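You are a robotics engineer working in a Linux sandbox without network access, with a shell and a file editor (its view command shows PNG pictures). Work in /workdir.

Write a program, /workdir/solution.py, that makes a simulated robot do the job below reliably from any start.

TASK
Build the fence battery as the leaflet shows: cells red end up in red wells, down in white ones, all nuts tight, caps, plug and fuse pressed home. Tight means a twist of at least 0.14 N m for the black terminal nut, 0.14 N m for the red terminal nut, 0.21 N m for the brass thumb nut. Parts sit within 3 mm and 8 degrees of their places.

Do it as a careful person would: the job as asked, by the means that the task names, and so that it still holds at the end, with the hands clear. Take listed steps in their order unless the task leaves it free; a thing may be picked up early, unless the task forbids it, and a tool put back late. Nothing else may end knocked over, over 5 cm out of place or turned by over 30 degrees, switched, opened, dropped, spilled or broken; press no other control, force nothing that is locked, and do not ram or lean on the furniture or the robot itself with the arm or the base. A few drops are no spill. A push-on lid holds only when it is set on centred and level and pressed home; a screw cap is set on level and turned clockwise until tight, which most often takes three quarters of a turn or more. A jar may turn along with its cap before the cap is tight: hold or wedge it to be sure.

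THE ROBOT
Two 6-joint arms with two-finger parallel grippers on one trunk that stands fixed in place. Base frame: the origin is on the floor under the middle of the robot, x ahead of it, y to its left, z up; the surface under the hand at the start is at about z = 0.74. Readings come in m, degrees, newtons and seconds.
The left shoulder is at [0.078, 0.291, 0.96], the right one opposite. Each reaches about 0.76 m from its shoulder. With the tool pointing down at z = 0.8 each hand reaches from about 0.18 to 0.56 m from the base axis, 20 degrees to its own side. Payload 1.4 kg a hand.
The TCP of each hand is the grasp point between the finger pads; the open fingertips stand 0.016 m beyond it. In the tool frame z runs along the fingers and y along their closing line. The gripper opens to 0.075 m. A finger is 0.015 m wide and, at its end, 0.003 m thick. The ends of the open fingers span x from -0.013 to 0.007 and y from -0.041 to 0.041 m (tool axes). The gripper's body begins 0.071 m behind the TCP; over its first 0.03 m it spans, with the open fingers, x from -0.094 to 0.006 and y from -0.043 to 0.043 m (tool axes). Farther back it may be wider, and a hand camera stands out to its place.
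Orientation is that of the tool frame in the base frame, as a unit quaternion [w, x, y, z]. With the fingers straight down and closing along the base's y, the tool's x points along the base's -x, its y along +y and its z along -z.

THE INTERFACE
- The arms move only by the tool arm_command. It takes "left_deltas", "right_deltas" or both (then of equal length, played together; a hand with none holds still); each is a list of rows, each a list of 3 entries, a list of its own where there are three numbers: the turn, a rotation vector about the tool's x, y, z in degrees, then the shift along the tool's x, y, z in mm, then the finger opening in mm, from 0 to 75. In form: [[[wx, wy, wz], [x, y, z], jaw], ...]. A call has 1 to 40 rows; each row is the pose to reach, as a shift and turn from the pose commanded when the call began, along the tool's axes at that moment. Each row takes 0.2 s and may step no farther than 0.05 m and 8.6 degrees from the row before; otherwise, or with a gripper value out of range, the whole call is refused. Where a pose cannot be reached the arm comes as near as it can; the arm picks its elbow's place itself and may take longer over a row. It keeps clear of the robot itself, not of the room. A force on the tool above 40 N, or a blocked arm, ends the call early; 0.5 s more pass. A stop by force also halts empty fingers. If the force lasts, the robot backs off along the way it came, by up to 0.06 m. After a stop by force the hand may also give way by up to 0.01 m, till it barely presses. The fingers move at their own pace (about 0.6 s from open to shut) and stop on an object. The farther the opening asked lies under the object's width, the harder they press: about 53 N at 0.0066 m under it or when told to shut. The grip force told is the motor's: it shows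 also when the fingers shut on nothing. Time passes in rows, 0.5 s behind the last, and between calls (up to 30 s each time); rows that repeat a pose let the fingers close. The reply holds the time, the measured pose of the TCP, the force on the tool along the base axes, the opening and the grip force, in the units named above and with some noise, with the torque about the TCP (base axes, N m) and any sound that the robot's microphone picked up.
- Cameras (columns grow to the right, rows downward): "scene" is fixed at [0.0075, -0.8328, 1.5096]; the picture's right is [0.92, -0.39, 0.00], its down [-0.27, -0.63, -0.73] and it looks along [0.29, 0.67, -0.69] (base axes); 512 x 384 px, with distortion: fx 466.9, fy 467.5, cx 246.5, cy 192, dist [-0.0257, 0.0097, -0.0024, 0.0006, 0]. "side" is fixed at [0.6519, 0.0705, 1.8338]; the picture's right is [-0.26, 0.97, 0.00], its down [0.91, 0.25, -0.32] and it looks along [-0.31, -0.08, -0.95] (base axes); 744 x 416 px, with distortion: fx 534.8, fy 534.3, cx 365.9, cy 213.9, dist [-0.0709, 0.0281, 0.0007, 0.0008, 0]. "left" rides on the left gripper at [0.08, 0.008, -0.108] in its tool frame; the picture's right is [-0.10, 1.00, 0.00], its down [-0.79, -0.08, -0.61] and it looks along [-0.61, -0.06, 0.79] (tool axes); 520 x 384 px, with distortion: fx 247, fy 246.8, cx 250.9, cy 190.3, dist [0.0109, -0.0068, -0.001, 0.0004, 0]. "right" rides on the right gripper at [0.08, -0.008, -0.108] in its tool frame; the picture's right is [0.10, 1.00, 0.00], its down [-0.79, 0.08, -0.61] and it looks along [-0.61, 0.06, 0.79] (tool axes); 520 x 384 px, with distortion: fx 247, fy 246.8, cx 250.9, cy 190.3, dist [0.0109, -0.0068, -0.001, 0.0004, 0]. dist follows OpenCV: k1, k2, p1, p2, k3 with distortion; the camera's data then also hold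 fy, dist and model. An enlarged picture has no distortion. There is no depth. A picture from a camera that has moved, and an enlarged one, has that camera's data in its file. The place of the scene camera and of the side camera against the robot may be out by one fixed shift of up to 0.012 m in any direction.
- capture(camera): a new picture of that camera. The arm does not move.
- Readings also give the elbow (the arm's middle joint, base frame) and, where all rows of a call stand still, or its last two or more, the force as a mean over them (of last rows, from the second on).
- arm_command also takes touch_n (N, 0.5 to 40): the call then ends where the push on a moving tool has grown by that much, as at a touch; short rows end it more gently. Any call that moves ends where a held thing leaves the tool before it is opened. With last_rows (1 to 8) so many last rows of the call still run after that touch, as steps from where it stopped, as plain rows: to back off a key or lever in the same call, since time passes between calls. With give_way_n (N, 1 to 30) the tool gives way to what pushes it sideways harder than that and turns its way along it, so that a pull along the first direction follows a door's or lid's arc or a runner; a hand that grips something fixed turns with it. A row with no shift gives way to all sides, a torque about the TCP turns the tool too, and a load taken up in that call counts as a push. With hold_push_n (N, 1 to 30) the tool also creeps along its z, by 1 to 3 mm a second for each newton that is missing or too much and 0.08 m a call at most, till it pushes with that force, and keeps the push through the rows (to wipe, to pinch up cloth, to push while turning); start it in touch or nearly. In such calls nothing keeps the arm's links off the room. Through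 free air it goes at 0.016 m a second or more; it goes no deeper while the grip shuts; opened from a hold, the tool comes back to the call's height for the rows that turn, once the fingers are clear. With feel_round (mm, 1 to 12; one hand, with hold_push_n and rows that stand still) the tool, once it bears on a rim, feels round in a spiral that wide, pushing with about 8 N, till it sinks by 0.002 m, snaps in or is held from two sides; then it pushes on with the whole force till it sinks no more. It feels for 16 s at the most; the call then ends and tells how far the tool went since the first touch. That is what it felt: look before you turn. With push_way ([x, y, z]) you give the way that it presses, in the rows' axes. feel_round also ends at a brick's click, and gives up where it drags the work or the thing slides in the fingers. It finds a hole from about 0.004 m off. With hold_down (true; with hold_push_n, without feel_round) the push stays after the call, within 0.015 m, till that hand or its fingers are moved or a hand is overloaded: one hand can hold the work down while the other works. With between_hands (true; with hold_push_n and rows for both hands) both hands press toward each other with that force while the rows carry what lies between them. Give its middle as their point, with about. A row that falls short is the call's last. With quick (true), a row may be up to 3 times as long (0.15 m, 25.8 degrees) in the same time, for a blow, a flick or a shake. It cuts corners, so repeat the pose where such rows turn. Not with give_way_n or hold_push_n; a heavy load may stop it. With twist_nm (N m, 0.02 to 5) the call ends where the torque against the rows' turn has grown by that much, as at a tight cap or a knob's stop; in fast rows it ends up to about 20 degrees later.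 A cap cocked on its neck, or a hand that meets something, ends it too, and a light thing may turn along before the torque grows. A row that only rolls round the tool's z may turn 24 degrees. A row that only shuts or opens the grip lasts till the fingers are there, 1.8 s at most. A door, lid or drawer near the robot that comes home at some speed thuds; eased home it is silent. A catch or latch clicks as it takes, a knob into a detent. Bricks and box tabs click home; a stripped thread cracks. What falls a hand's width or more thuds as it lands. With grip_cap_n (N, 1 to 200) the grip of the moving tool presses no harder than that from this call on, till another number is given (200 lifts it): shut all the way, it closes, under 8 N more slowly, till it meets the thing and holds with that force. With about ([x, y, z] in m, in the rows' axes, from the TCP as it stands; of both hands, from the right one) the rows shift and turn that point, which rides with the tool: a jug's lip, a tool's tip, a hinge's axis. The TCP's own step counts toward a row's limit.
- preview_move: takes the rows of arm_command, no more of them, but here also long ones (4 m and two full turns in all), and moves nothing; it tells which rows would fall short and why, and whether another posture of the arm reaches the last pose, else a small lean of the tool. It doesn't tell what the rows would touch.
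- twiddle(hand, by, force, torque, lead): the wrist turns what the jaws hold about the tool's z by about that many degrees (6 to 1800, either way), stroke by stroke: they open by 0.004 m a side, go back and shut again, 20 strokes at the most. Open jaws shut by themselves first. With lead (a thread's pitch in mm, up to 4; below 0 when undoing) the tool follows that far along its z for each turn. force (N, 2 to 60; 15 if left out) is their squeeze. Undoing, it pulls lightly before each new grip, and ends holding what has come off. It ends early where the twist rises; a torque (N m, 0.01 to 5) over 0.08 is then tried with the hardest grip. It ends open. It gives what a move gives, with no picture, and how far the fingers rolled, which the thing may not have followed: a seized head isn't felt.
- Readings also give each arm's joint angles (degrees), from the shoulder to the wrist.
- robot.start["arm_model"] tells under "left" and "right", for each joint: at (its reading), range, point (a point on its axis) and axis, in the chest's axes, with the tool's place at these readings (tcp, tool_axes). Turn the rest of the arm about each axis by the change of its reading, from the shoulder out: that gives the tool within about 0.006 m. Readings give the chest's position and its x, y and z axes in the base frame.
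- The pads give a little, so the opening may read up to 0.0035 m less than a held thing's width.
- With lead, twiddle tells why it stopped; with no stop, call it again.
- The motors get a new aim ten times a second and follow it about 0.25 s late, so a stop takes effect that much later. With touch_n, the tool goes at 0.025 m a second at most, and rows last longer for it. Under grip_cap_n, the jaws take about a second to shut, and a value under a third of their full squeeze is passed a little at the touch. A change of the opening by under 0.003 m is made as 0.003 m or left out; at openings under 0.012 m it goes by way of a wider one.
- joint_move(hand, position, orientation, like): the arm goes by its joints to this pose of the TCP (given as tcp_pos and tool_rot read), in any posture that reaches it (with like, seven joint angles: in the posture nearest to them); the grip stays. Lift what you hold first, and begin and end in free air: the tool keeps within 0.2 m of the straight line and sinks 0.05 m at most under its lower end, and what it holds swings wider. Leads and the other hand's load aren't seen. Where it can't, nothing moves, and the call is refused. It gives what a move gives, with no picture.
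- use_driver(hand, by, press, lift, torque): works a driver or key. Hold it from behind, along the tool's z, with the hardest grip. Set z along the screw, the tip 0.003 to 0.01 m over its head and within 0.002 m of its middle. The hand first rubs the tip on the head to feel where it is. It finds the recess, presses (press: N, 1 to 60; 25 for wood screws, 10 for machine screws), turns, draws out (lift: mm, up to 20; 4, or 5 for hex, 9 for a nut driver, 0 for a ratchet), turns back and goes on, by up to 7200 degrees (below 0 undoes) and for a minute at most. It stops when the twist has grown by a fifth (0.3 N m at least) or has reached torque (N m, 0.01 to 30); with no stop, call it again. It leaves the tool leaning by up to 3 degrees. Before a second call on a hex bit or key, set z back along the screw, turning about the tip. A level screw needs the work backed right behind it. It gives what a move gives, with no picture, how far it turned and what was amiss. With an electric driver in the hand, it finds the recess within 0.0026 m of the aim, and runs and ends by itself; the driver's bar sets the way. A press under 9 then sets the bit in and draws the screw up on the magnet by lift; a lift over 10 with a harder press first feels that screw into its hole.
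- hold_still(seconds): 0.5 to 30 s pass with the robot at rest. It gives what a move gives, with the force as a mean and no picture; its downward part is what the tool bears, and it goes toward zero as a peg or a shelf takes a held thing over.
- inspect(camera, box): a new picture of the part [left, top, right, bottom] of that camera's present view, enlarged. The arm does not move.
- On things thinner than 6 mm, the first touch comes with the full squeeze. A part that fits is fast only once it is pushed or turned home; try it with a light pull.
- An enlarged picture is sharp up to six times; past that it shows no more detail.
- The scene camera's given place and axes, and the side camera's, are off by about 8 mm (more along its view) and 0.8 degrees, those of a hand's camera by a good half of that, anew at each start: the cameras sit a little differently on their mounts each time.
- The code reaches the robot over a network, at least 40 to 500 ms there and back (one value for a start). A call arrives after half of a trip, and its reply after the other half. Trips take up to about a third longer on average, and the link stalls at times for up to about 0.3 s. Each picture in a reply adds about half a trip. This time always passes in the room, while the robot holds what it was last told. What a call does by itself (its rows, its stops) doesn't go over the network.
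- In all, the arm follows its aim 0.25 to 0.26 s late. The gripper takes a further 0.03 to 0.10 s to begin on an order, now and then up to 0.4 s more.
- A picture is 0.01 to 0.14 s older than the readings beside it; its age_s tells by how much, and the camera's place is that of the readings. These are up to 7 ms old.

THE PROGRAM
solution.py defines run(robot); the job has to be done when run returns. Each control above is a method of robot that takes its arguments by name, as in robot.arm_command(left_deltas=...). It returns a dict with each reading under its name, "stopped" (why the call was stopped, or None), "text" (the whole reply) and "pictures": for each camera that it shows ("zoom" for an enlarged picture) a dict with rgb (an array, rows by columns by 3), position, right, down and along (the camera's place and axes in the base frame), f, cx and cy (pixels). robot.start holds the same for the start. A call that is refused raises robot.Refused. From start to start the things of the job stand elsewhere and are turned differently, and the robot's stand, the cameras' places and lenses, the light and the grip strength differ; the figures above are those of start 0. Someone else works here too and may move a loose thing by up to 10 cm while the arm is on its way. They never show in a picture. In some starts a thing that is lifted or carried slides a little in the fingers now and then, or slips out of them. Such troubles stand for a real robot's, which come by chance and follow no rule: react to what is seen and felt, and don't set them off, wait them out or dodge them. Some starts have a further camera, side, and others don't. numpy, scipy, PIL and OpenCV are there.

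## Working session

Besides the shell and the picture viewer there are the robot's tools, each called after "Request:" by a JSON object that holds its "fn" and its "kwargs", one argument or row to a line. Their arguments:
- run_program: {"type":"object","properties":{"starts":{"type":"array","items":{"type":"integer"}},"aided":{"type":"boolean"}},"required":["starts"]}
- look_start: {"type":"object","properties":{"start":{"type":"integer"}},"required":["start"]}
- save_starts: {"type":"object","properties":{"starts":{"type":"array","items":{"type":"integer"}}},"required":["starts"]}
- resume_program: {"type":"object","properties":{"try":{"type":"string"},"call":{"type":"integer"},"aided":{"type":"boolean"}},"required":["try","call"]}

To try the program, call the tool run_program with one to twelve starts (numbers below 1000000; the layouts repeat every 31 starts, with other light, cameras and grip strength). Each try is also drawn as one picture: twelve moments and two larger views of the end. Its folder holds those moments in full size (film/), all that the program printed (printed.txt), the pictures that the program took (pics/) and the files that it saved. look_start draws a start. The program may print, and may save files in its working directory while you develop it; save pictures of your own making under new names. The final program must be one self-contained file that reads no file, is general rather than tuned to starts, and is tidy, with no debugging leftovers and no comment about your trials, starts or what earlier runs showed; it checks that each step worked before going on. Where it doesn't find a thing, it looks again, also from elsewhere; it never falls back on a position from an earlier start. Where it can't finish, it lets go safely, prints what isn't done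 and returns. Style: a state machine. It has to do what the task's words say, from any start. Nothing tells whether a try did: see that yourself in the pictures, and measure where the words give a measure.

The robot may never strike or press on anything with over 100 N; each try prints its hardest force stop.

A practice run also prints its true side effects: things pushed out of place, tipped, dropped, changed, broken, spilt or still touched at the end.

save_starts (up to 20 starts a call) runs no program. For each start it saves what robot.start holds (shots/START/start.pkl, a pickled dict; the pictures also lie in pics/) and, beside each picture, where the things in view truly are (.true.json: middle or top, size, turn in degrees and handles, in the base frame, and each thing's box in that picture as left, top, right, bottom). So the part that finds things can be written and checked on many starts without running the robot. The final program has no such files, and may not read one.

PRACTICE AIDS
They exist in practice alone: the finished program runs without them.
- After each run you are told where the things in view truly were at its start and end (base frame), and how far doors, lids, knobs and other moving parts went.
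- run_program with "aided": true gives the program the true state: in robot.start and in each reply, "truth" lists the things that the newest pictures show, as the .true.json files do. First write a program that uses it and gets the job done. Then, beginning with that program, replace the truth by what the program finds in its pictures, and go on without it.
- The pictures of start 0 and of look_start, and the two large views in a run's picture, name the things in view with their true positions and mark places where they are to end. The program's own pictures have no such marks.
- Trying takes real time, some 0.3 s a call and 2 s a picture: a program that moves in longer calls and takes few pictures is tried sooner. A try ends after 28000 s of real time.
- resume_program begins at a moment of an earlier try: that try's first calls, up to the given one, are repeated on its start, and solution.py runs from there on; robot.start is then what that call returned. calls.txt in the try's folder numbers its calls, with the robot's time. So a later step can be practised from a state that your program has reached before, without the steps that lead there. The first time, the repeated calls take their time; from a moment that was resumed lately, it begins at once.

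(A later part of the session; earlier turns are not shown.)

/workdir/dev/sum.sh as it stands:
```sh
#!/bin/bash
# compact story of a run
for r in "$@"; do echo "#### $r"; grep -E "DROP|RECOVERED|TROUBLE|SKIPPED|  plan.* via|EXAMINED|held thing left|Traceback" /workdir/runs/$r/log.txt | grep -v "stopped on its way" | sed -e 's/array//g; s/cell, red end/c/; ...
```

```bash
cd /workdir; cat src/i_work.py
```

```text
# ---------------------------------------------------------------- handling one part

class Step:
    """One step of the leaflet: a kind of part and its seat on the holder, in mm.

    mouth: the height at which its foot has to find a way in; sink: how far it then goes in at least;
    push: the force that takes it home; twist: the torque that makes it tight."""

    def __init__(self, kind, at, z, mouth, sink=2.5, push=0., twist=0.):
        self.kind, self.seat, self.mouth = kind, frame(np.r_[at, z] * MM), (mouth - z) * MM
        self.sink, self.push, self.twist = sink * MM, push, twist

    def entered(self, miss):
        """Whether a part that lies so far from the seat is in the mouth."""
        return miss[2] < self.mouth - self.sink and norm(miss[:2]) < 4 * MM and norm(miss[3:5]) < 20 * DEG

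    def home(self, miss):
        return norm(miss[:2]) < 3 * MM and miss[2] < 2.2 * MM and norm(miss[3:5 + bool(self.kind.sides)]) < 7 * DEG


STEPS = [*(Step(CELL_UP, at, 16, 34) for at, colour in WELLS if colour == 'red'),
         *(Step(CELL_DOWN, at, 16, 34) for at, colour in WELLS if colour == 'white'),
         *(Step(PLATE, at, 86, 131) for at in POSTS),
         *(Step(THUMB_NUT, at, 102, 131, twist=.21) for at in POSTS),
         Step(GUARD, (26, 0), 116, 131),
         *(Step(CAP, at, 121, 131, push=32) for at in POSTS),
         Step(RED_NUT, TERMINALS['red'], 55.5, 68, twist=.14), Step(BLACK_NUT, TERMINALS['black'], 55.5, 68, twist=.14),
         Step(FUSE, FUSE_SLOT, 51, 63, sink=1, push=32), Step(PLUG, SOCKET, 51, 62.2, push=32)]


class Carry:
    """One part on its way, in one hand."""

    def __init__(self, bench, part, step, move):
        self.bench, self.part, self.kind, self.step, self.arm, self.origin = bench, part, part.kind, step, move.arm, part.pose
        self.take_on(move)

    def take_on(self, move):
        self.move, self.target, self.seat = move, move.target, inv(self.bench.holder) @ move.target

    # -- picking up

    def reach_over(self, pose):
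        """How far the fingertips come below the top of the part when they hold it at this pose."""
        return apply(pose, self.kind.shape.corners)[:, 2].max() - apply(pose @ self.move.grip, FINGERTIP)[2]

    def sight(self, reach):
        """Look at the resting part again; returns how far it lies from where it was thought to be.

        A part that lies askew has been examined, and may show badly from so near."""
        part, aside = self.part, gap(self.part.pose, self.target)[:3] * [1, 1, 0]
        seated = norm(aside) < 4 * MM and lean_of(part.pose) < 20 * DEG
        guess = moved(part.pose, aside) if seated else grounded(self.bench.trays, self.kind, part.pose)
        view = self.arm.look(self.kind.shape.around(guess, reach + 3 * MM))
        seen = Sighting(view, self.kind, guess, self.bench.scene(part), reach, seated)
        if askew(part.pose) and seen.score < .4:
            return 0.
        if seen.doubtful:
            self.bench.lose(part)
            raise Trouble(f'the {self.kind.name} is not where it was seen')
        change, part.pose = gap(part.pose, seen.pose), seen.pose
        return norm(change * [1, 1, .5, .04, .04, .04])

    def approach(self):
        """Bring the open hand over the part; True if it lies as the move was planned for."""
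        pose = self.part.pose
        self.bench.take_turn(self.arm)
        self.bench.travel(self.arm, raised(pose @ self.move.grip, self.reach_over(pose) + .018), self.move.open_to)
        self.arm.anchor()
        return self.sight(10 * MM) < 7 * MM

    def glide(self, goal, step=4 * MM, push=0.):
        self.arm.shake(self.arm.line(self.arm.tool_at(self.arm.goal), goal, step), push=push)

    def straddle(self):
        """Lower the open fingers round the part."""
        arm, part, grip = self.arm, self.part, self.move.grip
        arm.settle(raised(part.pose @ grip, self.reach_over(part.pose) + 6 * MM), 1.5 * MM, 3)
        self.glide(part.pose @ grip)
        self.sight(5 * MM)
        if norm(gap(part.pose @ grip, arm.tool())[:3] * [1, .7, .7]) > 2 * MM and arm.settle(part.pose @ grip, 1.2 * MM, 5) > 4 * MM:
            raise Trouble(f'the fingers did not get round the {self.kind.name}')

    def shut(self, force=200):
        """Close the fingers on the part, which squares it up between the pads."""
        arm, part, planned = self.arm, self.part, inv(self.move.grip)
        arm.set_jaw(0, grip_cap_n=force)
        if not arm.gripping(self.move.width):
            if arm.opening < 3:
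                self.bench.lose(part)
            arm.set_jaw(self.move.open_to)
            raise Trouble(f'the fingers did not close on the {self.kind.name} as they should')
        part.in_hand = moved(planned, gap(planned, inv(arm.tool()) @ part.pose) * [1, 0, 1, 0, 1, 0])
        self.origin, part.pose, arm.load = part.pose, None, part

    def lift(self):
        """Raise the part, unless it is fast."""
        start = self.arm.tool()
        self.glide(raised(start, .03), 6 * MM)
        if gap(start, self.arm.tool())[2] < .012:
            self.glide(start, 6 * MM)
            self.let_go(self.move.open_to)
            raise Trouble(f'the {self.kind.name} does not come away')

    def held(self):
        """The pose of the part in the hand."""
        if not self.arm.gripping(self.move.width):
            raise Trouble(f'the {self.kind.name} left the fingers')
        return self.arm.tool() @ self.part.in_hand

    def swung(self, angle):
        """How the part would sit in the hand after swinging between the pads."""
        pads = frame([0, 0, .012])
        return pads @ frame(rot=about(1, angle)) @ inv(pads) @ self.part.in_hand

    def measure(self, swings=(0.,)):
        """See how the part sits in the hand, where it can slide and swing between the pads."""
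        shape, others = self.kind.shape, self.bench.scene()
        view = self.arm.look(shape.around(self.held(), 8 * MM + .01 * np.ptp(swings)))
        view.riders = view.riders[:1]
        near, closing = view.tool @ self.part.in_hand, view.tool[:3, 1]
        far = max((search([view], view.tool @ self.swung(angle), shape, others, [.011, .011, 0, .2], 1.2 * MM, 2 * MM, view.tool[:3, [2, 0, 1]])
                   for angle in swings), key=lambda found: found[1])[0]
        spread = [2 * MM, MM, 2 * MM, .012, .03, .04 if self.kind.sides else 1e-5]
        axes = np.c_[np.cross(closing, near[:3, 2]), closing, near[:3, 2]]
        fit = plainest(Fit([view], guess, shape, others, spread, 2 * MM, 1.2 * MM, axes) for guess in (near, far))
        if fit.score > .3:
            self.part.in_hand = inv(view.tool) @ fit.pose

    # -- putting down

    def tool_for(self, pose):
        return pose @ inv(self.part.in_hand)

    def bring(self, height):
        """Carry the part to this height over its target."""
        self.bench.travel(self.arm, self.tool_for(raised(self.target, height)))
        self.held()

    def set_down(self):
        """Put the part on a free spot."""
        self.bring(.03)
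        self.measure()
        self.arm.settle(self.tool_for(raised(self.target, .016)), 2 * MM, 2)
        self.glide(self.tool_for(raised(self.target, -2 * MM)), 3 * MM, 1.)
        if gap(self.target, self.held())[2] > 5 * MM:
            self.bench.taken.append(self.target[:3, 3])
            raise Trouble(f'something is in the way of setting the {self.kind.name} down')
        self.let_go(self.move.release_to)
        self.withdraw()

    def straighten(self):
        """Swing a fuse into line with the fingers: hold it lightly and bring it upright with its blades against its stand."""
        arm, part, shares = self.arm, self.part, np.linspace(0, 1, 16)
        self.bring(.025)
        self.measure()
        arm.settle(self.tool_for(moved(self.target, self.target[:3, 2] * [6, 6, 0] * MM)), 1.5 * MM, 3)
        arm.set_jaw(0, 5, grip_cap_n=5)
        in_hand = self.swung(-part.slant * shares)
        arm.shake(list(arm.solve(self.target @ frame(rot=about(1, -SLANT * shares)) @ inv(in_hand))[0]))
        arm.set_jaw(0, 5, grip_cap_n=200)
        part.in_hand = in_hand[-1]
        self.lift()
        self.measure(np.arange(-60, 61, 15) * DEG)

    def let_go(self, jaw):
        arm, part = self.arm, self.part
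        part.pose, part.in_hand, arm.load = arm.tool() @ part.in_hand, None, None
        arm.follow([arm.q])
        arm.set_jaw(jaw)

    def withdraw(self):
        self.glide(raised(self.arm.tool(), self.reach_over(self.part.pose) + .012), 6 * MM)

    def back_off(self):
        """Get the hand clear after a trouble; True if it still holds the part."""
        arm = self.arm
        arm.set_jaw(arm.jaw)
        if arm.load and arm.opening > 3:
            self.move.width = arm.opening + arm.PAD_GIVE
            self.lift()
            return True
        if arm.load:
            self.let_go(arm.opening)
            self.bench.lose(self.part)
        self.glide(raised(arm.tool(), .025), 6 * MM)
        return False

    def go_on(self, fit):
        """Choose anew where to take the held part: to its seat if it is to be fitted, else aside."""
        self.take_on(plan_onward(self.bench, self.part, self.step if fit else None, self.move, self.origin))

    # -- fitting

    def see_seat(self):
        self.target = self.bench.see_holder(self.arm, self.target[:3, 3]) @ self.seat

    def aim(self):
        """Measure the seat and the held part; returns how far the part lies from its seat."""
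        self.held()
        self.see_seat()
        self.measure()
        return gap(self.target, self.held())

    def enter(self):
        """Feel the part into the mouth over its seat."""
        arm = self.arm
        for offset in np.vstack([np.zeros((2, 3)), circle(2.2 * MM, 5), circle(4 * MM, 7)]) + self.step.mouth * UP:
            arm.settle(self.tool_for(moved(self.target, offset + 9 * MM * UP)), 3 * MM, 2, point=self.part.in_hand[:3, 3])
            self.aim()
            mouth = moved(self.target, offset)
            arm.trim(mouth)
            arm.land(mouth)
            arm.shake([arm.solve(self.tool_for(raised(mouth, -3 * MM)))[0]] * 4, push=np.array([.5, 1, 1.5, 1.5]))
            if self.step.entered(self.aim()):
                return
        raise Trouble(f'the {self.kind.name} did not go into its place')

    def swing(self, tool, angles):
        """Motor angles that turn the tool from this pose about the axis of the seat."""
        axis = frame(self.target[:3, 3])
        return list(self.arm.solve(axis @ level([0, 0, 0], angles) @ inv(axis) @ tool)[0])

    def slide(self, wiggle=0.):
        """Let the part slide down as far as it goes, turning it to and fro by that angle."""
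        seated = self.tool_for(self.target)
        turns = np.repeat([0, .5, 1, .5, 0, -.5, -1, -.5, 0] if wiggle else [0], 2) * wiggle
        self.arm.shake(self.arm.line(self.arm.tool(), seated, 3 * MM) + self.swing(seated, turns), push=2.5)

    def press(self, force):
        """Push the part straight down with this force, and ease off again."""
        arm = self.arm
        arm.goal = arm.solve(self.tool_for(self.target))[0]
        arm.send(arm.steps(arm.aim, [arm.rest_aim(arm.goal, f) for f in np.interp(range(18), [0, 9, 12, 17], [3, force, force, 1])]))

    def is_fast(self):
        """Try the part with a light pull."""
        arm, heights, seated = self.arm, [], self.arm.q
        for push in 0., -3., 0.:
            arm.shake([seated] * 2, push=push)
            heights.append(self.held()[2, 3])
        return heights[1] - heights[0] < 3.5 * MM

    def resting(self):
        """Measure the seat and the part that rests on it; returns how far the part lies from its seat."""
        self.see_seat()
        self.sight(4 * MM)
        return gap(self.target, self.part.pose)


class Screwing(Carry):
    """A nut on its stud, turned stroke by stroke."""

    FRICTION = .12

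    def __init__(self, bench, part, step):
        super().__init__(bench, part, step, plan_turning(bench, part, step))
        self.twist, self.squeeze, self.heights, self.drift = step.twist, 48, [], np.zeros(3)
        part.pose = raised(self.target, gap(self.target, part.pose)[2])

    def line_up(self):
        """With the open fingers round the nut, get ready for a stroke; notes the nut's height over its seat."""
        self.heights.append(self.resting()[2])
        nut = self.part.pose = raised(self.target, self.heights[-1])
        miss = gap(nut @ self.move.grip, self.arm.tool())[:3]
        self.drift = np.clip(self.drift + .5 * miss.clip(-4 * MM, 4 * MM), -3 * MM, 3 * MM)
        if miss[2] > 9 * MM or norm(miss) > 3 * MM and self.arm.settle(nut @ self.move.grip, 2.5 * MM, 3) > 4.5 * MM:
            self.straddle()
        self.part.pose = nut

    def turn(self, sweep, pace, **options):
        """Grip the nut and turn it clockwise; returns the angle, and the torque that it bears at the end."""
        arm = self.arm
        self.shut(self.squeeze)
        start = arm.tool()
        arm.follow(self.swing(start, -np.linspace(0, sweep, 1 + round(sweep / pace))[1:]), push=2., quick=True, **options)
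        twist = np.inf if arm.reply['stopped'] else arm.reply[arm.side + '_ft_torque'][2] - self.FRICTION
        return (yaw_of(start) - yaw_of(arm.tool()) + .5) % (2 * np.pi) - .5, twist

    def go_back(self, angle, nut):
        self.part.pose, self.part.in_hand, self.arm.load = nut, None, None
        path = self.swing(nut @ self.move.grip, np.linspace(-angle, 0, 2 + int(abs(angle) / (12 * DEG))))
        path[-1] = self.arm.solve(moved(nut @ self.move.grip, -self.drift))[0]
        self.arm.shake(path[:1] * 3 + path, self.move.open_to)

    def stroke(self):
        """One sweep and back; True if the nut has begun to bear."""
        nut = self.part.pose
        angle, twist = self.turn(self.move.sweep, (12 if self.heights[-1] > 2 * MM else 7) * DEG, twist_nm=1.3 * self.twist)
        self.go_back(angle, nut)
        return twist > self.twist

    def tighten(self):
        """A short sweep, in which the pads slip before the thread can strip; True if the nut bore more than it must."""
        nut = self.part.pose
        angle, twist = self.turn(28 * DEG, 2 * DEG)
        self.let_go(self.move.open_to)
        self.go_back(angle, nut)
        self.squeeze += 3
        return self.twist + self.FRICTION < twist < np.inf

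    def stalled(self):
        return len(self.heights) > 8 and self.heights[-1] > self.heights[-9] - .7 * MM

    def back_off(self):
        if self.arm.load:
            self.let_go(self.move.open_to)
        return super().back_off()
```

```bash
cd /workdir; N=70 dev/sum.sh 043_start12 043_start14 043_start3 043_start5 043_start7 043_start10; cat src/h_plan.py
```

```text
#### 043_start12
DROP fuse row 1 of 13 at [0.4 0.2 0.9]
 EXAMINED [443. 190. 763.] lean 3 ('red terminal nut', 0, ([ 6.7, -57.8, 3.8]))
DROP plug row 2 of 17 at [0.3 0.1 0.9]
 EXAMINED [329. 95. 762.] lean 3 ('red terminal nut', 0, ([-107.5, -153.2, 3.1]))
#### 043_start14
DROP fuse row 1 of 13 at [0.4 0.2 0.9]
 EXAMINED [409. 179. 765.] lean 0 ('red terminal nut', 0, ([ -6.3, -61.9, 6.4]))
DROP plug row 5 of 17 at [0.4 0.1 0.9]
 EXAMINED [365. 94. 761.] lean 91 ('', 180, ([-135.8, -24. , -22.9]))
 EXAMINED [365. 93. 761.] lean 90 ('', 180, ([-135.7, -24.3, -22.9]))
 plan plug left via cost 1.8 tilt 40 head -43>-120 hold 13.9
#### 043_start3
DROP fuse row 2 of 13 at [0.5 0.2 0.9]
 EXAMINED [473. 243. 758.] lean 60 ('red terminal nut', 0, ([-26.9, -61.4, -0.6]))
 EXAMINED [484. 245. 759.] lean 107 ('red terminal nut', 0, ([-15.9, -60. , -0.2]))
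 plan fuse left via swing cost 2.8 tilt 52 head 1>-2 hold 18.1
 EXAMINED [482. 244. 760.] lean 112 ('red terminal nut', 0, ([-17.6, -60.3, 0.6]))
 plan fuse left via swing cost 5.3 tilt 52 head -4>-2 hold 23.3
 plan fuse left via swing cost 1.9 tilt 3 head -2>-2 hold 22.5
 plan fuse left via cost 0.4 tilt 1 head -2>-60 hold 22.2
DROP plug row 6 of 16 at [0.5 0. 0.9]
 EXAMINED [518. 109. 758.] lean 33 ('', 180, ([-62.4, -70.2, -25.9]))
 EXAMINED [518. 109. 758.] lean 35 ('', 180, ([-62.4, -70.5, -26. ]))
#### 043_start5
DROP fuse row 4 of 18 at [0.4 0. 0.9]
 EXAMINED [350. 81. 762.] lean 4 ('red terminal nut', 0, ([ 5.5, -62.2, 3.5]))
TROUBLE the fuse is not where it was seen
TROUBLE a fuse was not found
TROUBLE a fuse was not found
 EXAMINED [ 249. -232. 744.] lean 15 ('cell holder', 0, ([-74.8, -48.1, -62.4]))
TROUBLE no arm can take the fuse where it lies
SKIPPED fuse
DROP plug row 4 of 16 at [ 0.3 -0.1 0.9]
 EXAMINED [269. 2. 766.] lean 0 ('red terminal nut', 0, ([ -78.2, -142.2, 7.3]))
#### 043_start7
DROP fuse row 5 of 10 at [ 0.4 -0.1 0.9]
 EXAMINED [448. -32. 745.] lean 88 ('', 180, ([-79. , -63.9, -39.5]))
 EXAMINED [447. -32. 744.] lean 91 ('', 180, ([-80. , -64. , -39.7]))
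 plan fuse left via cost 17.5 tilt 21 head -111>57 hold 23.8
 EXAMINED [369. 97. 754.] lean 75 ('red terminal nut', 0, ([-72.1, -59.2, -5. ]))
 plan fuse left via swing cost 2.3 tilt 25 head 57>-1 hold 21.0
 plan fuse left via swing cost 2.1 tilt 0 head -2>-2 hold 23.4
 plan fuse left via swing cost 2.1 tilt 0 head -2>-2 hold 23.4
 plan fuse left via swing cost 2.1 tilt 1 head -2>-2 hold 23.2
 plan fuse left via swing cost 1.9 tilt 1 head -2>-2 hold 23.3
 plan fuse left via swing cost 1.9 tilt 1 head -2>-2 hold 22.9
 plan fuse left via swing cost 1.9 tilt 1 head -3>-2 hold 22.8
 plan fuse left via cost 0.6 tilt 1 head -3>-121 hold 26.6
TROUBLE the fuse is not where it was seen
 EXAMINED [372. 109. 754.] lean 91 ('red terminal nut', 0, ([-68.6, -47.2, -5. ]))
 EXAMINED [372. 109. 754.] lean 90 ('red terminal nut', 0, ([-69.2, -47.7, -5.3]))
 plan fuse left via swing cost 2.4 tilt 35 head -123>-1 hold 21.3
 plan fuse left via swing cost 1.9 tilt 1 head -1>-1 hold 21.6
 plan fuse left via cost 5.6 tilt 1 head -1>-123 hold 21.6
#### 043_start10
DROP fuse row 6 of 12 at [ 0.4 -0.1 0.9]
 EXAMINED [353. -51. 757.] lean 0 ('', 180, ([-136.9, -28.8, -27.2]))
 plan fuse left via cost 4.7 tilt 0 head -169>-30 hold 15.0
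TROUBLE the fuse could not be pressed home
TROUBLE the fuse does not sit in its place
TROUBLE the fuse could not be pressed home
TROUBLE the fuse could not be pressed home
 plan fuse left via cost 0.3 tilt 20 head -94>-41 hold 33.7
SKIPPED fuse
DROP plug row 6 of 19 at [ 0.4 -0.1 0.9]
 EXAMINED [349. -73. 755.] lean 83 ('', 180, ([-139.7, -50.2, -29. ]))
 EXAMINED [348. -73. 757.] lean 83 ('', 180, ([-140.4, -49.6, -26.8]))
 plan plug right via cost 1.7 tilt 18 head 62>40 hold 18.1

# ---------------------------------------------------------------- choosing grips

HEADINGS = np.arange(36) * 10 * DEG
TILTS = np.arange(0, 46, 5) * DEG
ROLLS = np.arange(-30, 31, 10) * DEG
SLANT = 45 * DEG


def grip_pose(heading, tilt, height):
    """The tool's pose in the frame of a part when the pads meet its axis at that height."""
    rot = pointing(heading, tilt)
    return frame(np.multiply.outer(height, UP) - rot @ [2 * MM, 0, .012], rot)


def grips_for(kind, pose):
    """The ways to hold a part that rests at this pose, the width held and what speaks against each.

    The grips in one row differ only by a turn about the part's axis."""
    if 45 * DEG < lean_of(pose) < 140 * DEG:
        rolls = np.array([0, 90]) * DEG if kind.sides else ROLLS
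        waist, tilt, side, roll = (g.reshape(-1, len(rolls)) for g in np.meshgrid(kind.waists, np.arange(-40, 46, 5) * DEG, [1, -1], rolls, indexing='ij'))
        grips = grip_pose((1 - side) * np.pi / 2 + roll, tilt + side * np.pi / 2, waist)
        depth = apply(grips, FINGERTIP + np.outer([-5, 7], [MM, 0, 0]))[..., 0].max(-1)
        grips[..., 0, 3] -= np.maximum(0, depth + 1.2 * MM - kind.shape.corners[:, 0].max()) * (roll == 0)
        return grips, kind.widths + 0 * tilt, .5 * np.abs(tilt) + 3 * np.abs(roll) * (not kind.sides) + 40 * np.abs(waist - kind.waists[0])
    hold, tilt, heading = (g.reshape(-1, len(HEADINGS)) for g in np.meshgrid(kind.holds, TILTS, HEADINGS, indexing='ij'))
    grips = grip_pose(heading, tilt, hold + .004 * np.cos(tilt) + .005 * np.sin(tilt))
    if lean_of(pose) > 90 * DEG:
        grips = frame(kind.height * UP, DOWNWARD) @ grips
    quarter = np.arange(len(HEADINGS)) % 18
    widths = kind.widths if np.isscalar(kind.widths) else np.select([quarter == 0, quarter == 9], kind.widths, 0)
    return grips, widths + 0 * tilt, 70 * np.abs(hold - kind.holds[0]) + .9 * np.abs(tilt - 10 * DEG) ** 1.5 + 6 * np.maximum(0, tilt - 25 * DEG)


def pose_costs(arm, relief, tools, widths, gaps, lift, push=0.):
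    """What speaks against each tool pose (infinite: impossible), and the opening that suits it best."""
    spare = np.minimum(arm.spare(tools, push), arm.spare(raised(tools, lift)))
    cost, jaw, widths = np.full(spare.shape, np.inf), np.zeros(spare.shape), widths + np.zeros(spare.shape)
    penalty = [[-MM, 0, 1.5 * MM, 3 * MM, 5 * MM, 8 * MM, 12 * MM], [1e3, 7, 3, 1.3, .5, .15, 0]]
    for width in np.unique(widths[(widths > 0) & (spare > 0)]):
        able = (spare > 0) & (widths == width)
        shut = relief.room(apply(tools[able], hand_points(width)))
        options = np.array([np.interp(np.minimum(shut, relief.room(apply(tools[able], hand_points(min(75, width + 2 * g))))), *penalty)
                            + np.interp(g, [3, 5, 7, 10], [2, .7, .25, 0]) for g in gaps])
        cost[able] = np.where(options.min(0) < 100, options.min(0), np.inf) + 1.5 * np.maximum(0, 1 - spare[able] / (20 * DEG)) ** 2
        jaw[able] = np.minimum(75, width + 2 * np.array(gaps)[options.argmin(0)])
    aside = wrap(np.arctan2(-tools[..., 0, 1], tools[..., 1, 1]) - arm.bearing(tools[..., :3, 3]))
    return cost + 1.5 * arm.dislike(tools) + .15 * aside ** 2, jaw


class Pickup:
    """The best ways for an arm to pick up a part that rests at a pose."""

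    def __init__(self, arm, relief, kind, pose):
        grips, widths, extra = grips_for(kind, pose)
        cost, jaw = pose_costs(arm, relief, pose @ grips, widths, (5, 7, 10), .025)
        cost += extra
        best = np.isfinite(cost) & (cost.argsort(1).argsort(1) < (10 if kind.sides else 1))
        self.arm, self.relief, self.kind = arm, relief, kind
        self.grips, self.widths, self.costs, self.jaws = grips[best], widths[best], cost[best], jaw[best]


class Move:
    """The best way to bring a part from a pickup to one of several poses, each with its extra cost."""

    def __init__(self, pickup, targets, lift, extra=0., push=0.):
        self.arm, self.pickup, self.cost, self.final, self.swing = pickup.arm, pickup, np.inf, False, False
        if not len(pickup.grips):
            return
        cost, jaw = pose_costs(self.arm, pickup.relief, targets @ pickup.grips[:, None], pickup.widths[:, None], (3, 5, 7), lift, push)
        total = cost + extra + pickup.costs[:, None]
        i, k = np.unravel_index(total.argmin(), total.shape)
        self.cost, self.target, self.release_to = total[i, k], targets[k], jaw[i, k]
        self.grip, self.width, self.open_to = pickup.grips[i], pickup.widths[i], pickup.jaws[i]


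class Turning:
    """The best way for an arm to turn a nut down to its seat: a grip, and the angle it can sweep clockwise from there."""

    def __init__(self, arm, relief, kind, seat):
        grips, _, extra = grips_for(kind, seat)
        cost = pose_costs(arm, relief, seat @ grips, kind.widths, (7,), .025)[0] + .5 * extra
        worst = np.maximum.accumulate([np.roll(cost, k, 1) for k in range(20)])[3:]
        total = worst + 6 / HEADINGS[3:20, None, None]
        n, *best = np.unravel_index(total.argmin(), total.shape)
        self.arm, self.cost, self.sweep, self.target = arm, total.min(), HEADINGS[3 + n], seat
        self.grip, self.width, self.open_to = grips[tuple(best)], kind.widths, kind.widths + 14


def ways_round(kind, pose):
    """The poses in which a part takes the same place."""
    return pose @ level([0, 0, 0], np.arange(kind.sides) * 2 * np.pi / kind.sides if kind.sides else HEADINGS)


def cheapest(moves):
    return min(moves, key=lambda move: move.cost)


def to_seat(bench, pickup, step, resting=None):
    """The best move to a seat; a part that is already resting in its mouth keeps its way round."""
    targets = ways_round(step.kind, bench.holder @ step.seat)
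    turning = 0. if resting is None else 5 * np.abs(wrap(yaw_of(targets) - yaw_of(resting)))
    move = Move(pickup, targets, step.mouth + .025, turning, step.push)
    move.final = True
    return move


def to_stand(bench, pickup):
    """The best move that brings the blades of a fallen fuse aslant against either side of its stand on the tray."""
    stand = bench.tray_of(bench.left) @ level([*FUSE_STAND.at, FUSE_STAND.z1 - 5 * MM], np.array([0, np.pi]))
    pickup = copy(pickup)
    pickup.costs = np.where(np.abs(pickup.grips[:, 1, 1]) > .9, pickup.costs + 1.5 * np.arccos(-pickup.grips[:, 2, 2]), np.inf)
    move = Move(pickup, stand @ frame([FUSE_STAND.size[0], 0, 0], about(1, SLANT)), .03)
    move.swing = True
    return move


def pickups_of(bench, part, *absent):
    return [Pickup(arm, bench.relief(arm, part, *absent), part.kind, part.pose) for arm in bench.arms]


def plan_fitting(bench, part, step, entered, *absent):
    """The next move that brings a part to its seat: straight there, onto its foot, or to a free spot for the other arm."""
    kind, pickups, fallen = part.kind, pickups_of(bench, part, *absent), lean_of(part.pose) > 45 * DEG
    moves = [to_seat(bench, pickup, step, part.pose if entered else None) for pickup in pickups]
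    if fallen:
        moves = [to_stand(bench, pickup) for pickup in pickups if kind is FUSE]
    elif cheapest(moves).cost < (100 if entered or kind is FUSE else 3.5):
        return cheapest(moves)
    spots = bench.free_spots(part)
    far = {arm: arm.reach(spots) for arm in bench.arms}
    for pickup, other in zip(pickups, pickups[::-1]):
        order = np.abs(far[pickup.arm] - .36) + .3 * norm(spots - part.middle, axis=1) if fallen else np.maximum(*far.values())
        for spot in spread_out(spots[np.argsort(order)], 3):
            move = Move(pickup, *righted(kind, spot, pickup.arm)) if fallen else stood(pickup, spot)
            if np.isfinite(move.cost) and not fallen:
                move.cost += 1.5 + to_seat(bench, Pickup(other.arm, other.relief, kind, move.target), step).cost
            moves.append(move)
    return cheapest(moves or [stood(pickups[0], part.pose[:3, 3])])


def stood(pickup, spot):
    return Move(pickup, level(spot, HEADINGS[::3] if pickup.kind.sides else HEADINGS), .02)


def plan_clearing(bench, part, step, cost):
    """A neighbour that hems a part in and the move that takes it aside; None if no such move makes fitting it cost less."""
    near = [p for p in bench.parts if p is not part and p.pose is not None and not p.fitted and p.kind is not FUSE
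            and lean_of(p.pose) < 45 * DEG and norm(p.middle - part.middle) < .11]
    if not near or plan_fitting(bench, part, step, False, *near).cost >= cost - 2:
        return None

    def hindrance(other):
        return min(pickup.costs.min(initial=20) for pickup in pickups_of(bench, part, other)) + 20 * norm(other.middle - part.middle)

    for other in sorted(near, key=hindrance):
        spots = bench.free_spots(other)
        spots = spots[norm(spots - part.middle, axis=1) > .12]
        spots = spread_out(spots[np.argsort(np.maximum(bench.left.reach(spots), bench.right.reach(spots)))], 5)
        moves = [stood(pickup, spot) for pickup in pickups_of(bench, other) for spot in spots]
        if moves and cheapest(moves).cost < 10:
            return other, cheapest(moves)
    return None


def plan_onward(bench, part, step, move, origin):
    """The next move of a held part: to the seat of the step if one is given, else to a free spot, else back to its origin."""
    pickup = copy(move.pickup)
    pickup.relief, pickup.grips = bench.relief(move.arm), inv(part.in_hand)[None]
    pickup.widths, pickup.jaws, pickup.costs = np.array([[move.width], [move.open_to], [0]])
    fitting = step and (to_stand(bench, pickup) if part.kind is FUSE and abs(part.slant) > 33 * DEG else to_seat(bench, pickup, step))
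    if fitting and fitting.cost < np.inf:
        return fitting
    spots = bench.free_spots(part)
    spots = spread_out(spots[np.argsort(norm(spots - move.arm.tool()[:3, 3], axis=1))], 8)
    targets = np.concatenate([origin[None]] + [level(spot, HEADINGS[::3]) for spot in spots])
    aside = Move(pickup, targets, .02, 5. * (np.arange(len(targets)) == 0))
    if aside.cost == np.inf:
        aside.target, aside.release_to = origin, move.open_to
    return aside


def plan_turning(bench, part, step):
    best = cheapest([Turning(arm, bench.relief(arm, part), part.kind, bench.holder @ step.seat) for arm in bench.arms])
    if best.cost == np.inf:
        raise Trouble(f'no arm can turn the {part.kind.name}')
    return best


def righted(kind, spot, arm):
    """Where a fallen part may go: on its foot, if need be leaning a little, or else to lie more handily.

    A fuse cannot stand; from its narrow edge it is tipped so far that it comes to lie flat."""
    most = np.arctan2(kind.shape.solids[0].size.min(), kind.height / 2) * .55
    poses, extra = [], []
    for lean in np.array([-1, -.5, 0, .5, 1]) * min(most, 20 * DEG) if kind is not FUSE else ():
        poses += list(level(spot + UP * kind.shape.solids[0].size.max() * abs(np.sin(lean)), HEADINGS[::2]) @ frame(rot=about(1, lean)))
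        extra += [1.5 * abs(lean) / most] * len(HEADINGS[::2])
    for side, lean, roll in product((90, -90), (90, 102), (0, 180, -60) if kind is FUSE else HEADINGS / DEG):
        poses.append(level(spot, arm.bearing(spot) + side * DEG) @ kind.rest(lean, roll))
        extra.append(9 + (lean > 90))
    return np.array(poses), .02, np.array(extra)


def spread_out(spots, count):
    chosen = []
    for spot in spots:
        if len(chosen) < count and all(norm(spot - other) > .04 for other in chosen):
            chosen.append(spot)
    return chosen
```

```bash
cd /workdir; cat dev/rec.py; cat dev/show.py dev/shows.py
```

```text
"""dev wrapper: logs views, fits and calls"""
import sys,pickle,time,os,glob,traceback; sys.path[:0]=['/workdir','/workdir/dev']
import core; from core import *
np.set_printoptions(precision=1 if "start" in os.getcwd() else 2,suppress=True,linewidth=200)
LOG=open('log.txt','w'); VIEWS=[]; CALLS=[]; FITS=[]; G={'t':0,'b':None}
def log(*a): print(*a,file=LOG,flush=True)
def v6(x): return np.r_[x[:3]*1000,x[3:]/DEG]
START=int(os.getcwd().split('start')[-1].split('_')[0]) if 'start' in os.getcwd() else 0
def wrapm(cls,name):
    def deco(g):
        f=getattr(cls,name); setattr(cls,name,lambda s,*a,**k:g(f,s,*a,**k))
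    return deco
@wrapm(Arm,'look')
def _(f,s,*a,**k):
    v=f(s,*a,**k); v.n=len(VIEWS); v.side=s.side; v.opening=s.opening; v.tag=sys._getframe(2).f_code.co_name; v.drawn=[]
    c=copy(v); c.smooth=c.tones=c.riders=None; c.rgb=cv2.imencode('.jpg',v.rgb,[cv2.IMWRITE_JPEG_QUALITY,95,cv2.IMWRITE_JPEG_SAMPLING_FACTOR,cv2.IMWRITE_JPEG_SAMPLING_FACTOR_444])[1]
    VIEWS.append(c); return v
@wrapm(Bench,'calibrate')
def _(f,s,arm):
    vs=f(s,arm)
    for v in vs: VIEWS[v.n].pose=v.pose
    return vs
@wrapm(Arm,'send')
def _(f,s,aims,jaw=None,**k):
    ok=f(s,aims,jaw,**k); r=s.reply; G['t']=r['time']
    CALLS.append(dict(side=s.side,n=len(aims),aim=np.array(aims[-1]),goal=s.goal,sag=s.droop,q=s.q,F=s.force,T=np.array(r[s.side+'_ft_torque']),t=r['time'],ok=ok,tool=s.tool(),opening=s.opening))
    return ok
@wrapm(Bench,'learn_from')
def _(f,s,arm,view,fit):
    T=view.tool; f(s,arm,view,fit); log('  learn',view.n,arm.side,'score %.2f n %d'%(fit.score,fit.count),v6(gap(T,s.holder@inv(fit.pose)@T)))
@wrapm(Fit,'__init__')
def _(f,s,views,guess,shape,others,*a,**k):
    f(s,views,guess,shape,others,*a,**k); G['fit']=s; FITS.append(s.score)
    if len(views)==1 and hasattr(views[0],'drawn') and len(views[0].drawn)<6: views[0].drawn.append((s.pose,NAMES.get(id(shape),shape),s.score))
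@wrapm(Sighting,'__init__')
def _(f,s,view,kind,guess,*a,**k):
    f(s,view,kind,guess,*a,**k); s.fit=G['fit'].score
    if getattr(view,'tag','') not in('survey','calibrate','find_tray','examine'): log('  sight',view.n,'%.2f (fit %.2f)'%(s.score,s.fit),v6(gap(guess,s.pose)))
@wrapm(Arm,'find_fingers')
def _(f,s):
    ok=f(s); log('  fingers',s.side,'%.2f'%G['fit'].score,v6(gap(s.given_mount,s.mount))); return ok
@wrapm(Bench,'see_holder')
def _(f,s,arm,near,*a):
    old=s.holder; loc=apply(inv(old),near); n0=len(FITS)
    try: m=f(s,arm,near,*a); log('  holder',VIEWS[-1].n,' '.join('%.2f'%x for x in FITS[n0:]),'n%d'%G['fit'].count,v6(gap(old@frame(loc),m@frame(loc)))); return m
    except Trouble: log('  holder',VIEWS[-1].n,'LOST',FITS[n0:]); raise
@wrapm(Bench,'locate')
def _(f,s,views,kinds,*a):
    t=time.process_time()
    for k in kinds:
        G['agreed']=[]; f(s,views,[k],*a)
        log('  locate',k.name,'scores',' '.join('%.2f'%x.score for x in G['agreed'][:6]),*(None if p.pose is None else ((inv(s.holder)@p.pose)[:3,3].__mul__(1000).round(),round(lean_of(p.pose)/DEG)) for p in s.parts if p.kind is k and not p.fitted))
    log('  locate cpu %.1f'%(time.process_time()-t))
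_ag=core.agreed
def agreed(*a): G['agreed']=r=_ag(*a); return r
core.agreed=agreed
@wrapm(Carry,'take_on')
def _(f,s,m):
    f(s,m); part=s.part; take=s.arm.tool() if part.pose is None else part.pose@m.grip; put=m.target@m.grip; H=lambda T:np.arctan2(-T[0,1],T[1,1])/DEG
    log('  plan',part.kind.name,m.arm.side,'turn' if hasattr(m,'sweep') else 'final' if m.final else 'via swing' if m.swing else 'via','cost %.1f tilt %.0f open %d rel %d head %.0f>%.0f sweep %.0f hold %.1f'%(m.cost,np.arccos(-take[2,2])/DEG,m.open_to,getattr(m,'release_to',0),H(take),H(put),getattr(m,'sweep',0)/DEG,apply(m.grip,FINGERTIP)[2]*1000))
@wrapm(Carry,'measure')
def _(f,s,*a):
    old=s.part.in_hand; r=f(s,*a); log('  inhand',VIEWS[-1].n,'%.2f %.2f n%d'%(*FITS[-2:],G['fit'].count),v6(gap(old,s.part.in_hand)),'y %.1f'%(s.part.in_hand[1,3]*1000),'open %.1f slant %.0f'%(s.arm.opening,s.part.slant/DEG)); return r
@wrapm(Carry,'aim')
def _(f,s):
    r=f(s); log('  AIM',v6(r),'F',s.arm.force); return r
@wrapm(Carry,'resting')
def _(f,s):
    r=f(s); log('  RESTING',v6(r)); return r
@wrapm(Screwing,'turn')
def _(f,s,*a,**k):
    r=f(s,*a,**k); log('  TURN h %.1f ang %.0f tw %.2f'%(s.heights[-1]*1000,r[0]/DEG,r[1]),v6(gap(s.target,s.arm.tool()@s.part.in_hand))[:5],'F',s.arm.force,'open %.1f'%s.arm.opening,'drift',s.drift*1000); return r
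@wrapm(Carry,'press')
def _(f,s,force):
    n=len(CALLS); f(s,force); log('  PRESS',[(c['F'],c['ok']) for c in CALLS[n:]])
@wrapm(Carry,'is_fast')
def _(f,s):
    n=len(CALLS); t=s.arm.tool(); r=f(s); log('  PULL',r,[(v6(gap(t,c['tool']))[:3],c['F']) for c in CALLS[n:]]); return r
@wrapm(Arm,'anchor')
def _(f,s):
    t=s.tool(); t0=s.reply['time']; f(s); log('  anchor',s.side,'adrift',s.adrift,v6(gap(t,s.tool())),'dt %.1f'%(s.reply['time']-t0))
@wrapm(Arm,'settle')
def _(f,s,goal,*a,**k):
    e=v6(gap(goal,s.tool())); n=len(CALLS); r=f(s,goal,*a,**k)
    if sys._getframe(2).f_code.co_name=='line_up': log('  settle',e[:3],'> %.1f'%(r*1000),len(CALLS)-n)
    return r
@wrapm(Carry,'glide')
def _(f,s,goal,*a,**k):
    f(s,goal,*a,**k); log('  glide',v6(gap(goal,s.arm.tool())),'F',s.arm.force)
@wrapm(Carry,'shut')
def _(f,s,*a,**k):
    t=s.arm.tool(); n=len(CALLS)
    try: f(s,*a,**k)
    finally: log('  shut %.1f %.0fN'%(CALLS[n]['opening'],s.arm.reply[s.arm.side+'_gripper_force']),v6(gap(t,s.arm.tool())))
KINDS={k.name:k for k in vars(core).values() if isinstance(k,Kind)}
NAMES={id(k.shape):n for n,k in KINDS.items()}; NAMES.update({id(v):n for n,v in vars(core).items() if isinstance(v,Shape)})
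def dump(b,name='data.pkl',**extra):
    vs=VIEWS
    pickle.dump(dict(views=vs,holder=b.holder,calls=CALLS,cal={a.side:a.calibration for a in(b.left,b.right)},**extra),open(name,'wb'))
class Counted:
    def __init__(s,robot,n=0): s.r=robot; s.n=n; s.start=robot.start; s.Refused=robot.Refused
    def __getattr__(s,k):
        f=getattr(s.r,k)
        def g(**kw):
            s.n+=1; r=f(**kw)
            if r.get('truth'):
                T=r['truth']; T=T.get('things',[]) if isinstance(T,dict) else T; G['truth']=T=[t for t in T if isinstance(t,dict)]; G['H']=next((t.get('centre') for t in T if t.get('name')=='cell holder'),G.get('H'))
            if k not in('inspect','capture'):
                extra=[l for l in r['text'].split('\n') if l.split(':')[0] not in r and not l.startswith('stops so far')]
                extra+=[(k,str(r[k])[:80]) for k in r if k.split('_')[0] not in('left','right','time','text','stopped','pictures','chest position','chest axes','truth') and not k.startswith('stops so far') and 'joints allow' not in k]
                if extra or r['stopped']: log('    !',s.n,r['time'],r['stopped'],extra)
            return r
        return g
class P(pickle.Pickler):
    def persistent_id(s,o):
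        if isinstance(o,Kind): return ('k',o.name)
        if isinstance(o,Shape) and id(o) in NAMES: return ('s',NAMES[id(o)])
        if isinstance(o,Step): return ('t',[i for i,x in enumerate(STEPS) if x is o][0])
        if isinstance(o,Counted): return ('r',0)
def save(job):
    b=job.bench; r=b.left.robot; st,ref=job.state,job.refused; job.state=st.__name__; job.refused=None
    for a in(b.left,b.right): a.reply={k:v for k,v in a.reply.items() if k!='pictures'}
    P(open('ck_%d.pkl'%r.n,'wb')).dump(job); job.state,job.refused=st,ref
def shape_of(n): return KINDS[n].shape if n in KINDS else getattr(core,n)
def restore(robot,run,n):
    r=Counted(robot,n)
    class U(pickle.Unpickler):
        def persistent_load(s,p): return {'k':KINDS.get,'s':shape_of,'t':lambda i:STEPS[i],'r':lambda i:r}[p[0]](p[1])
    job=U(open(sorted(glob.glob(f'/workdir/runs/{run}*'))[0]+'/ck_%d.pkl'%n,'rb')).load(); job.refused=robot.Refused; job.state=getattr(job,job.state,None)
    b=job.bench
    b.arms=b.left,b.right; vars(job).setdefault('detours',0)
    for o,k in((b,'doubted'),(b,'taken'),(b.left,'shunned'),(b.right,'shunned')): vars(o).setdefault(k,[])
    return job
def drive(job,until=None,skip=0):
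    """Job.run with logs and checkpoints"""
    try:
        while job.state:
            log('==',job.state.__name__,job.todo[0].kind.name if job.todo else '','call',job.bench.left.robot.n,'t %.0f cpu %.0f'%(G['t'],time.process_time())); save(job)
            if until and until(job): break
            try: job.state=job.state()
            except (Trouble,job.refused) as e:
                log('TROUBLE',e); job.state=job.troubled(e)
                if skip and job.troubles>=skip and job.todo and len(job.bench.trays)==2:
                    job.give_up(); log('SKIPPED',job.todo.pop(0).kind.name); retire(job); job.part=job.carry=None; job.troubles=job.detours=0; job.state=job.choose
    except Exception: log(traceback.format_exc()); print('CRASH',traceback.format_exc()[-300:])
    finally: dump(job.bench)
def retire(job):
    if job.part and job.part.pose is None: job.bench.parts.remove(job.part)
    elif job.part: job.part.fitted=True
@wrapm(Bench,'examine')
def _(f,s,part):
    try: return f(s,part)
    finally:
        if part.pose is not None:
            T=[t for t in G.get('truth',[]) if 'centre' in t]; m=part.middle; H=G.get('H')
            off=0 if H is None else (np.array(H)-s.holder[:3,3])*[1,1,0]
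            t=min(T,key=lambda t:norm(t['centre']-m-off),default=None)
            log('  EXAMINED',(m*1000).round(),'lean %.0f'%(lean_of(part.pose)/DEG),t and (t['name'],t.get('tilt'),((m+off-t['centre'])*1000).round(1)))
_br=core.best_rest
def best_rest(views,kind,*a):
    t=time.process_time(); r=_br(views,kind,*a); log('  rest',[v.n for v in views],'%.2f'%r[0],'cpu %.1f'%(time.process_time()-t))
    for v in views: v.drawn[:]=[(r[1],kind.name,r[0])]
    return r
core.best_rest=best_rest
class Dropper(Counted):
    """lets the held part fall at a random row of its first travel"""
    job=None; p=1.; late=.25
    def arm_command(s,**kw):
        go=Counted.__getattr__(s,'arm_command'); c=s.job and s.job.carry
        if 'rng' not in vars(s): s.rng=np.random.default_rng(START); s.seen=set()
        names=[f.name for f in traceback.extract_stack()]
        if not(c and c.arm.load and 'travel' in names and 'bring' in names and id(c.part) not in s.seen): return go(**kw)
        s.seen.add(id(c.part)); key=c.arm.side+'_deltas'; rows=kw[key]
        if s.rng.random()>s.p: return go(**kw)
        k=min(len(rows),int(s.rng.integers(1,len(rows)+1) if s.rng.random()<s.late else s.rng.integers(1,8)))
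        tail=(rows[k:]+[rows[-1]]*3)[:2]
        r=go(**{key:rows[:k]+[[a,b,min(75,c.move.width+10)] for a,b,_ in tail]+[[*tail[-1][:2],min(75,c.move.width+10)]]*2+[[*tail[-1][:2],0]]*4})
        log('DROP',c.kind.name,'row',k,'of',len(rows),'at',np.round(r[c.arm.side+'_tcp_pos'],3),'open',r[c.arm.side+'_opening'])
        return dict(r,stopped='dropped by the test')
def stress(robot,steps=None,p=1.,late=.25,skip=4):
    r=Dropper(robot); r.p,r.late=p,late; job=r.job=Job(r)
    if steps is not None: job.todo=[STEPS[i] for i in steps]
    drive(job,skip=skip)
class Rehearsal(Job):
    """a part that was dropped and taken up again is put aside instead of being fitted"""
    def insert(s):
        r=s.bench.left.robot
        if id(s.part) not in vars(r).get('seen',()): s.carry.bring(s.todo[0].mouth+.022)
        c=s.carry; log('RECOVERED',c.kind.name,'in hand lean %.0f'%(lean_of(c.held())/DEG),[(t['name'],t['tilt']) for t in G.get('truth',[]) if norm(t['centre']-c.held()[:3,3])<.04])
        c.go_on(False); c.set_down()
        if c.kind is FUSE: s.part.pose=None
        s.todo.pop(0); retire(s); s.part=s.carry=None; s.troubles=s.detours=0; s.bench.left.shunned=[]; s.bench.right.shunned=[]
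        return s.choose
def rehearse(robot,steps,skip=3):
    r=Dropper(robot); r.p,r.late=1,0; job=r.job=Rehearsal(r); job.todo=[STEPS[i] for i in steps]
    drive(job,skip=skip)
"""show.py RUN idx cols scale [plain] : views of data.pkl with the fitted outlines"""
import sys,glob,pickle; sys.path[:0]=['/workdir/dev','/workdir']
import core; from meas import *
KINDS={k.name:k for k in vars(core).values() if isinstance(k,Kind)}
def shape_of(n): return n if not isinstance(n,str) else KINDS[n].shape if n in KINDS else getattr(core,n)
def views_of(run):
    d=pickle.load(open(sorted(glob.glob(f'/workdir/runs/{run}*'))[0]+'/data.pkl','rb'))
    def get(i):
        v=copy([w for w in d['views'] if w.n==i][0]); v.rgb=cv2.imdecode(v.rgb,1); v.riders=[(inv(d['cal'][v.side].mount),gripper_shadow(v.opening))]; return wake(v)
    return d,get
if __name__=='__main__':
    d,get=views_of(sys.argv[1]); ims=[]
    for i in eval('np.r_['+sys.argv[2]+']'):
        v=get(i); im=v.rgb[...,::-1].copy()
        if len(sys.argv)<6:
            for pose,shape,sc in v.drawn: im=overlay(v,pose,shape_of(shape),[],im=im,step=2*MM)
        cv2.putText(im,'%d %s'%(i,v.tag),(3,18),0,.6,(0,255,255),2); ims.append(im)
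    mont(ims,int(sys.argv[3]),'/workdir/v/a.png',float(sys.argv[4]))
"""shows.py cols scale RUN:i,j RUN:k ... [plain]"""
from show import *
ims=[]; plain='plain' in sys.argv
for a in [a for a in sys.argv[3:] if ':' in a]:
    run,idx=a.split(':',1); d,get=views_of(run)
    for i in eval('np.r_['+idx+']'):
        v=get(i); im=v.rgb[...,::-1].copy()
        if not plain:
            for pose,shape,sc in v.drawn[:1]: im=overlay(v,pose,shape_of(shape),[],im=im,step=2*MM)
        cv2.putText(im,'%s %d %s'%(run[4:],i,v.tag),(3,22),0,.8,(0,255,255),2); ims.append(im)
mont(ims,int(sys.argv[1]),'/workdir/v/a.png',float(sys.argv[2]))
```

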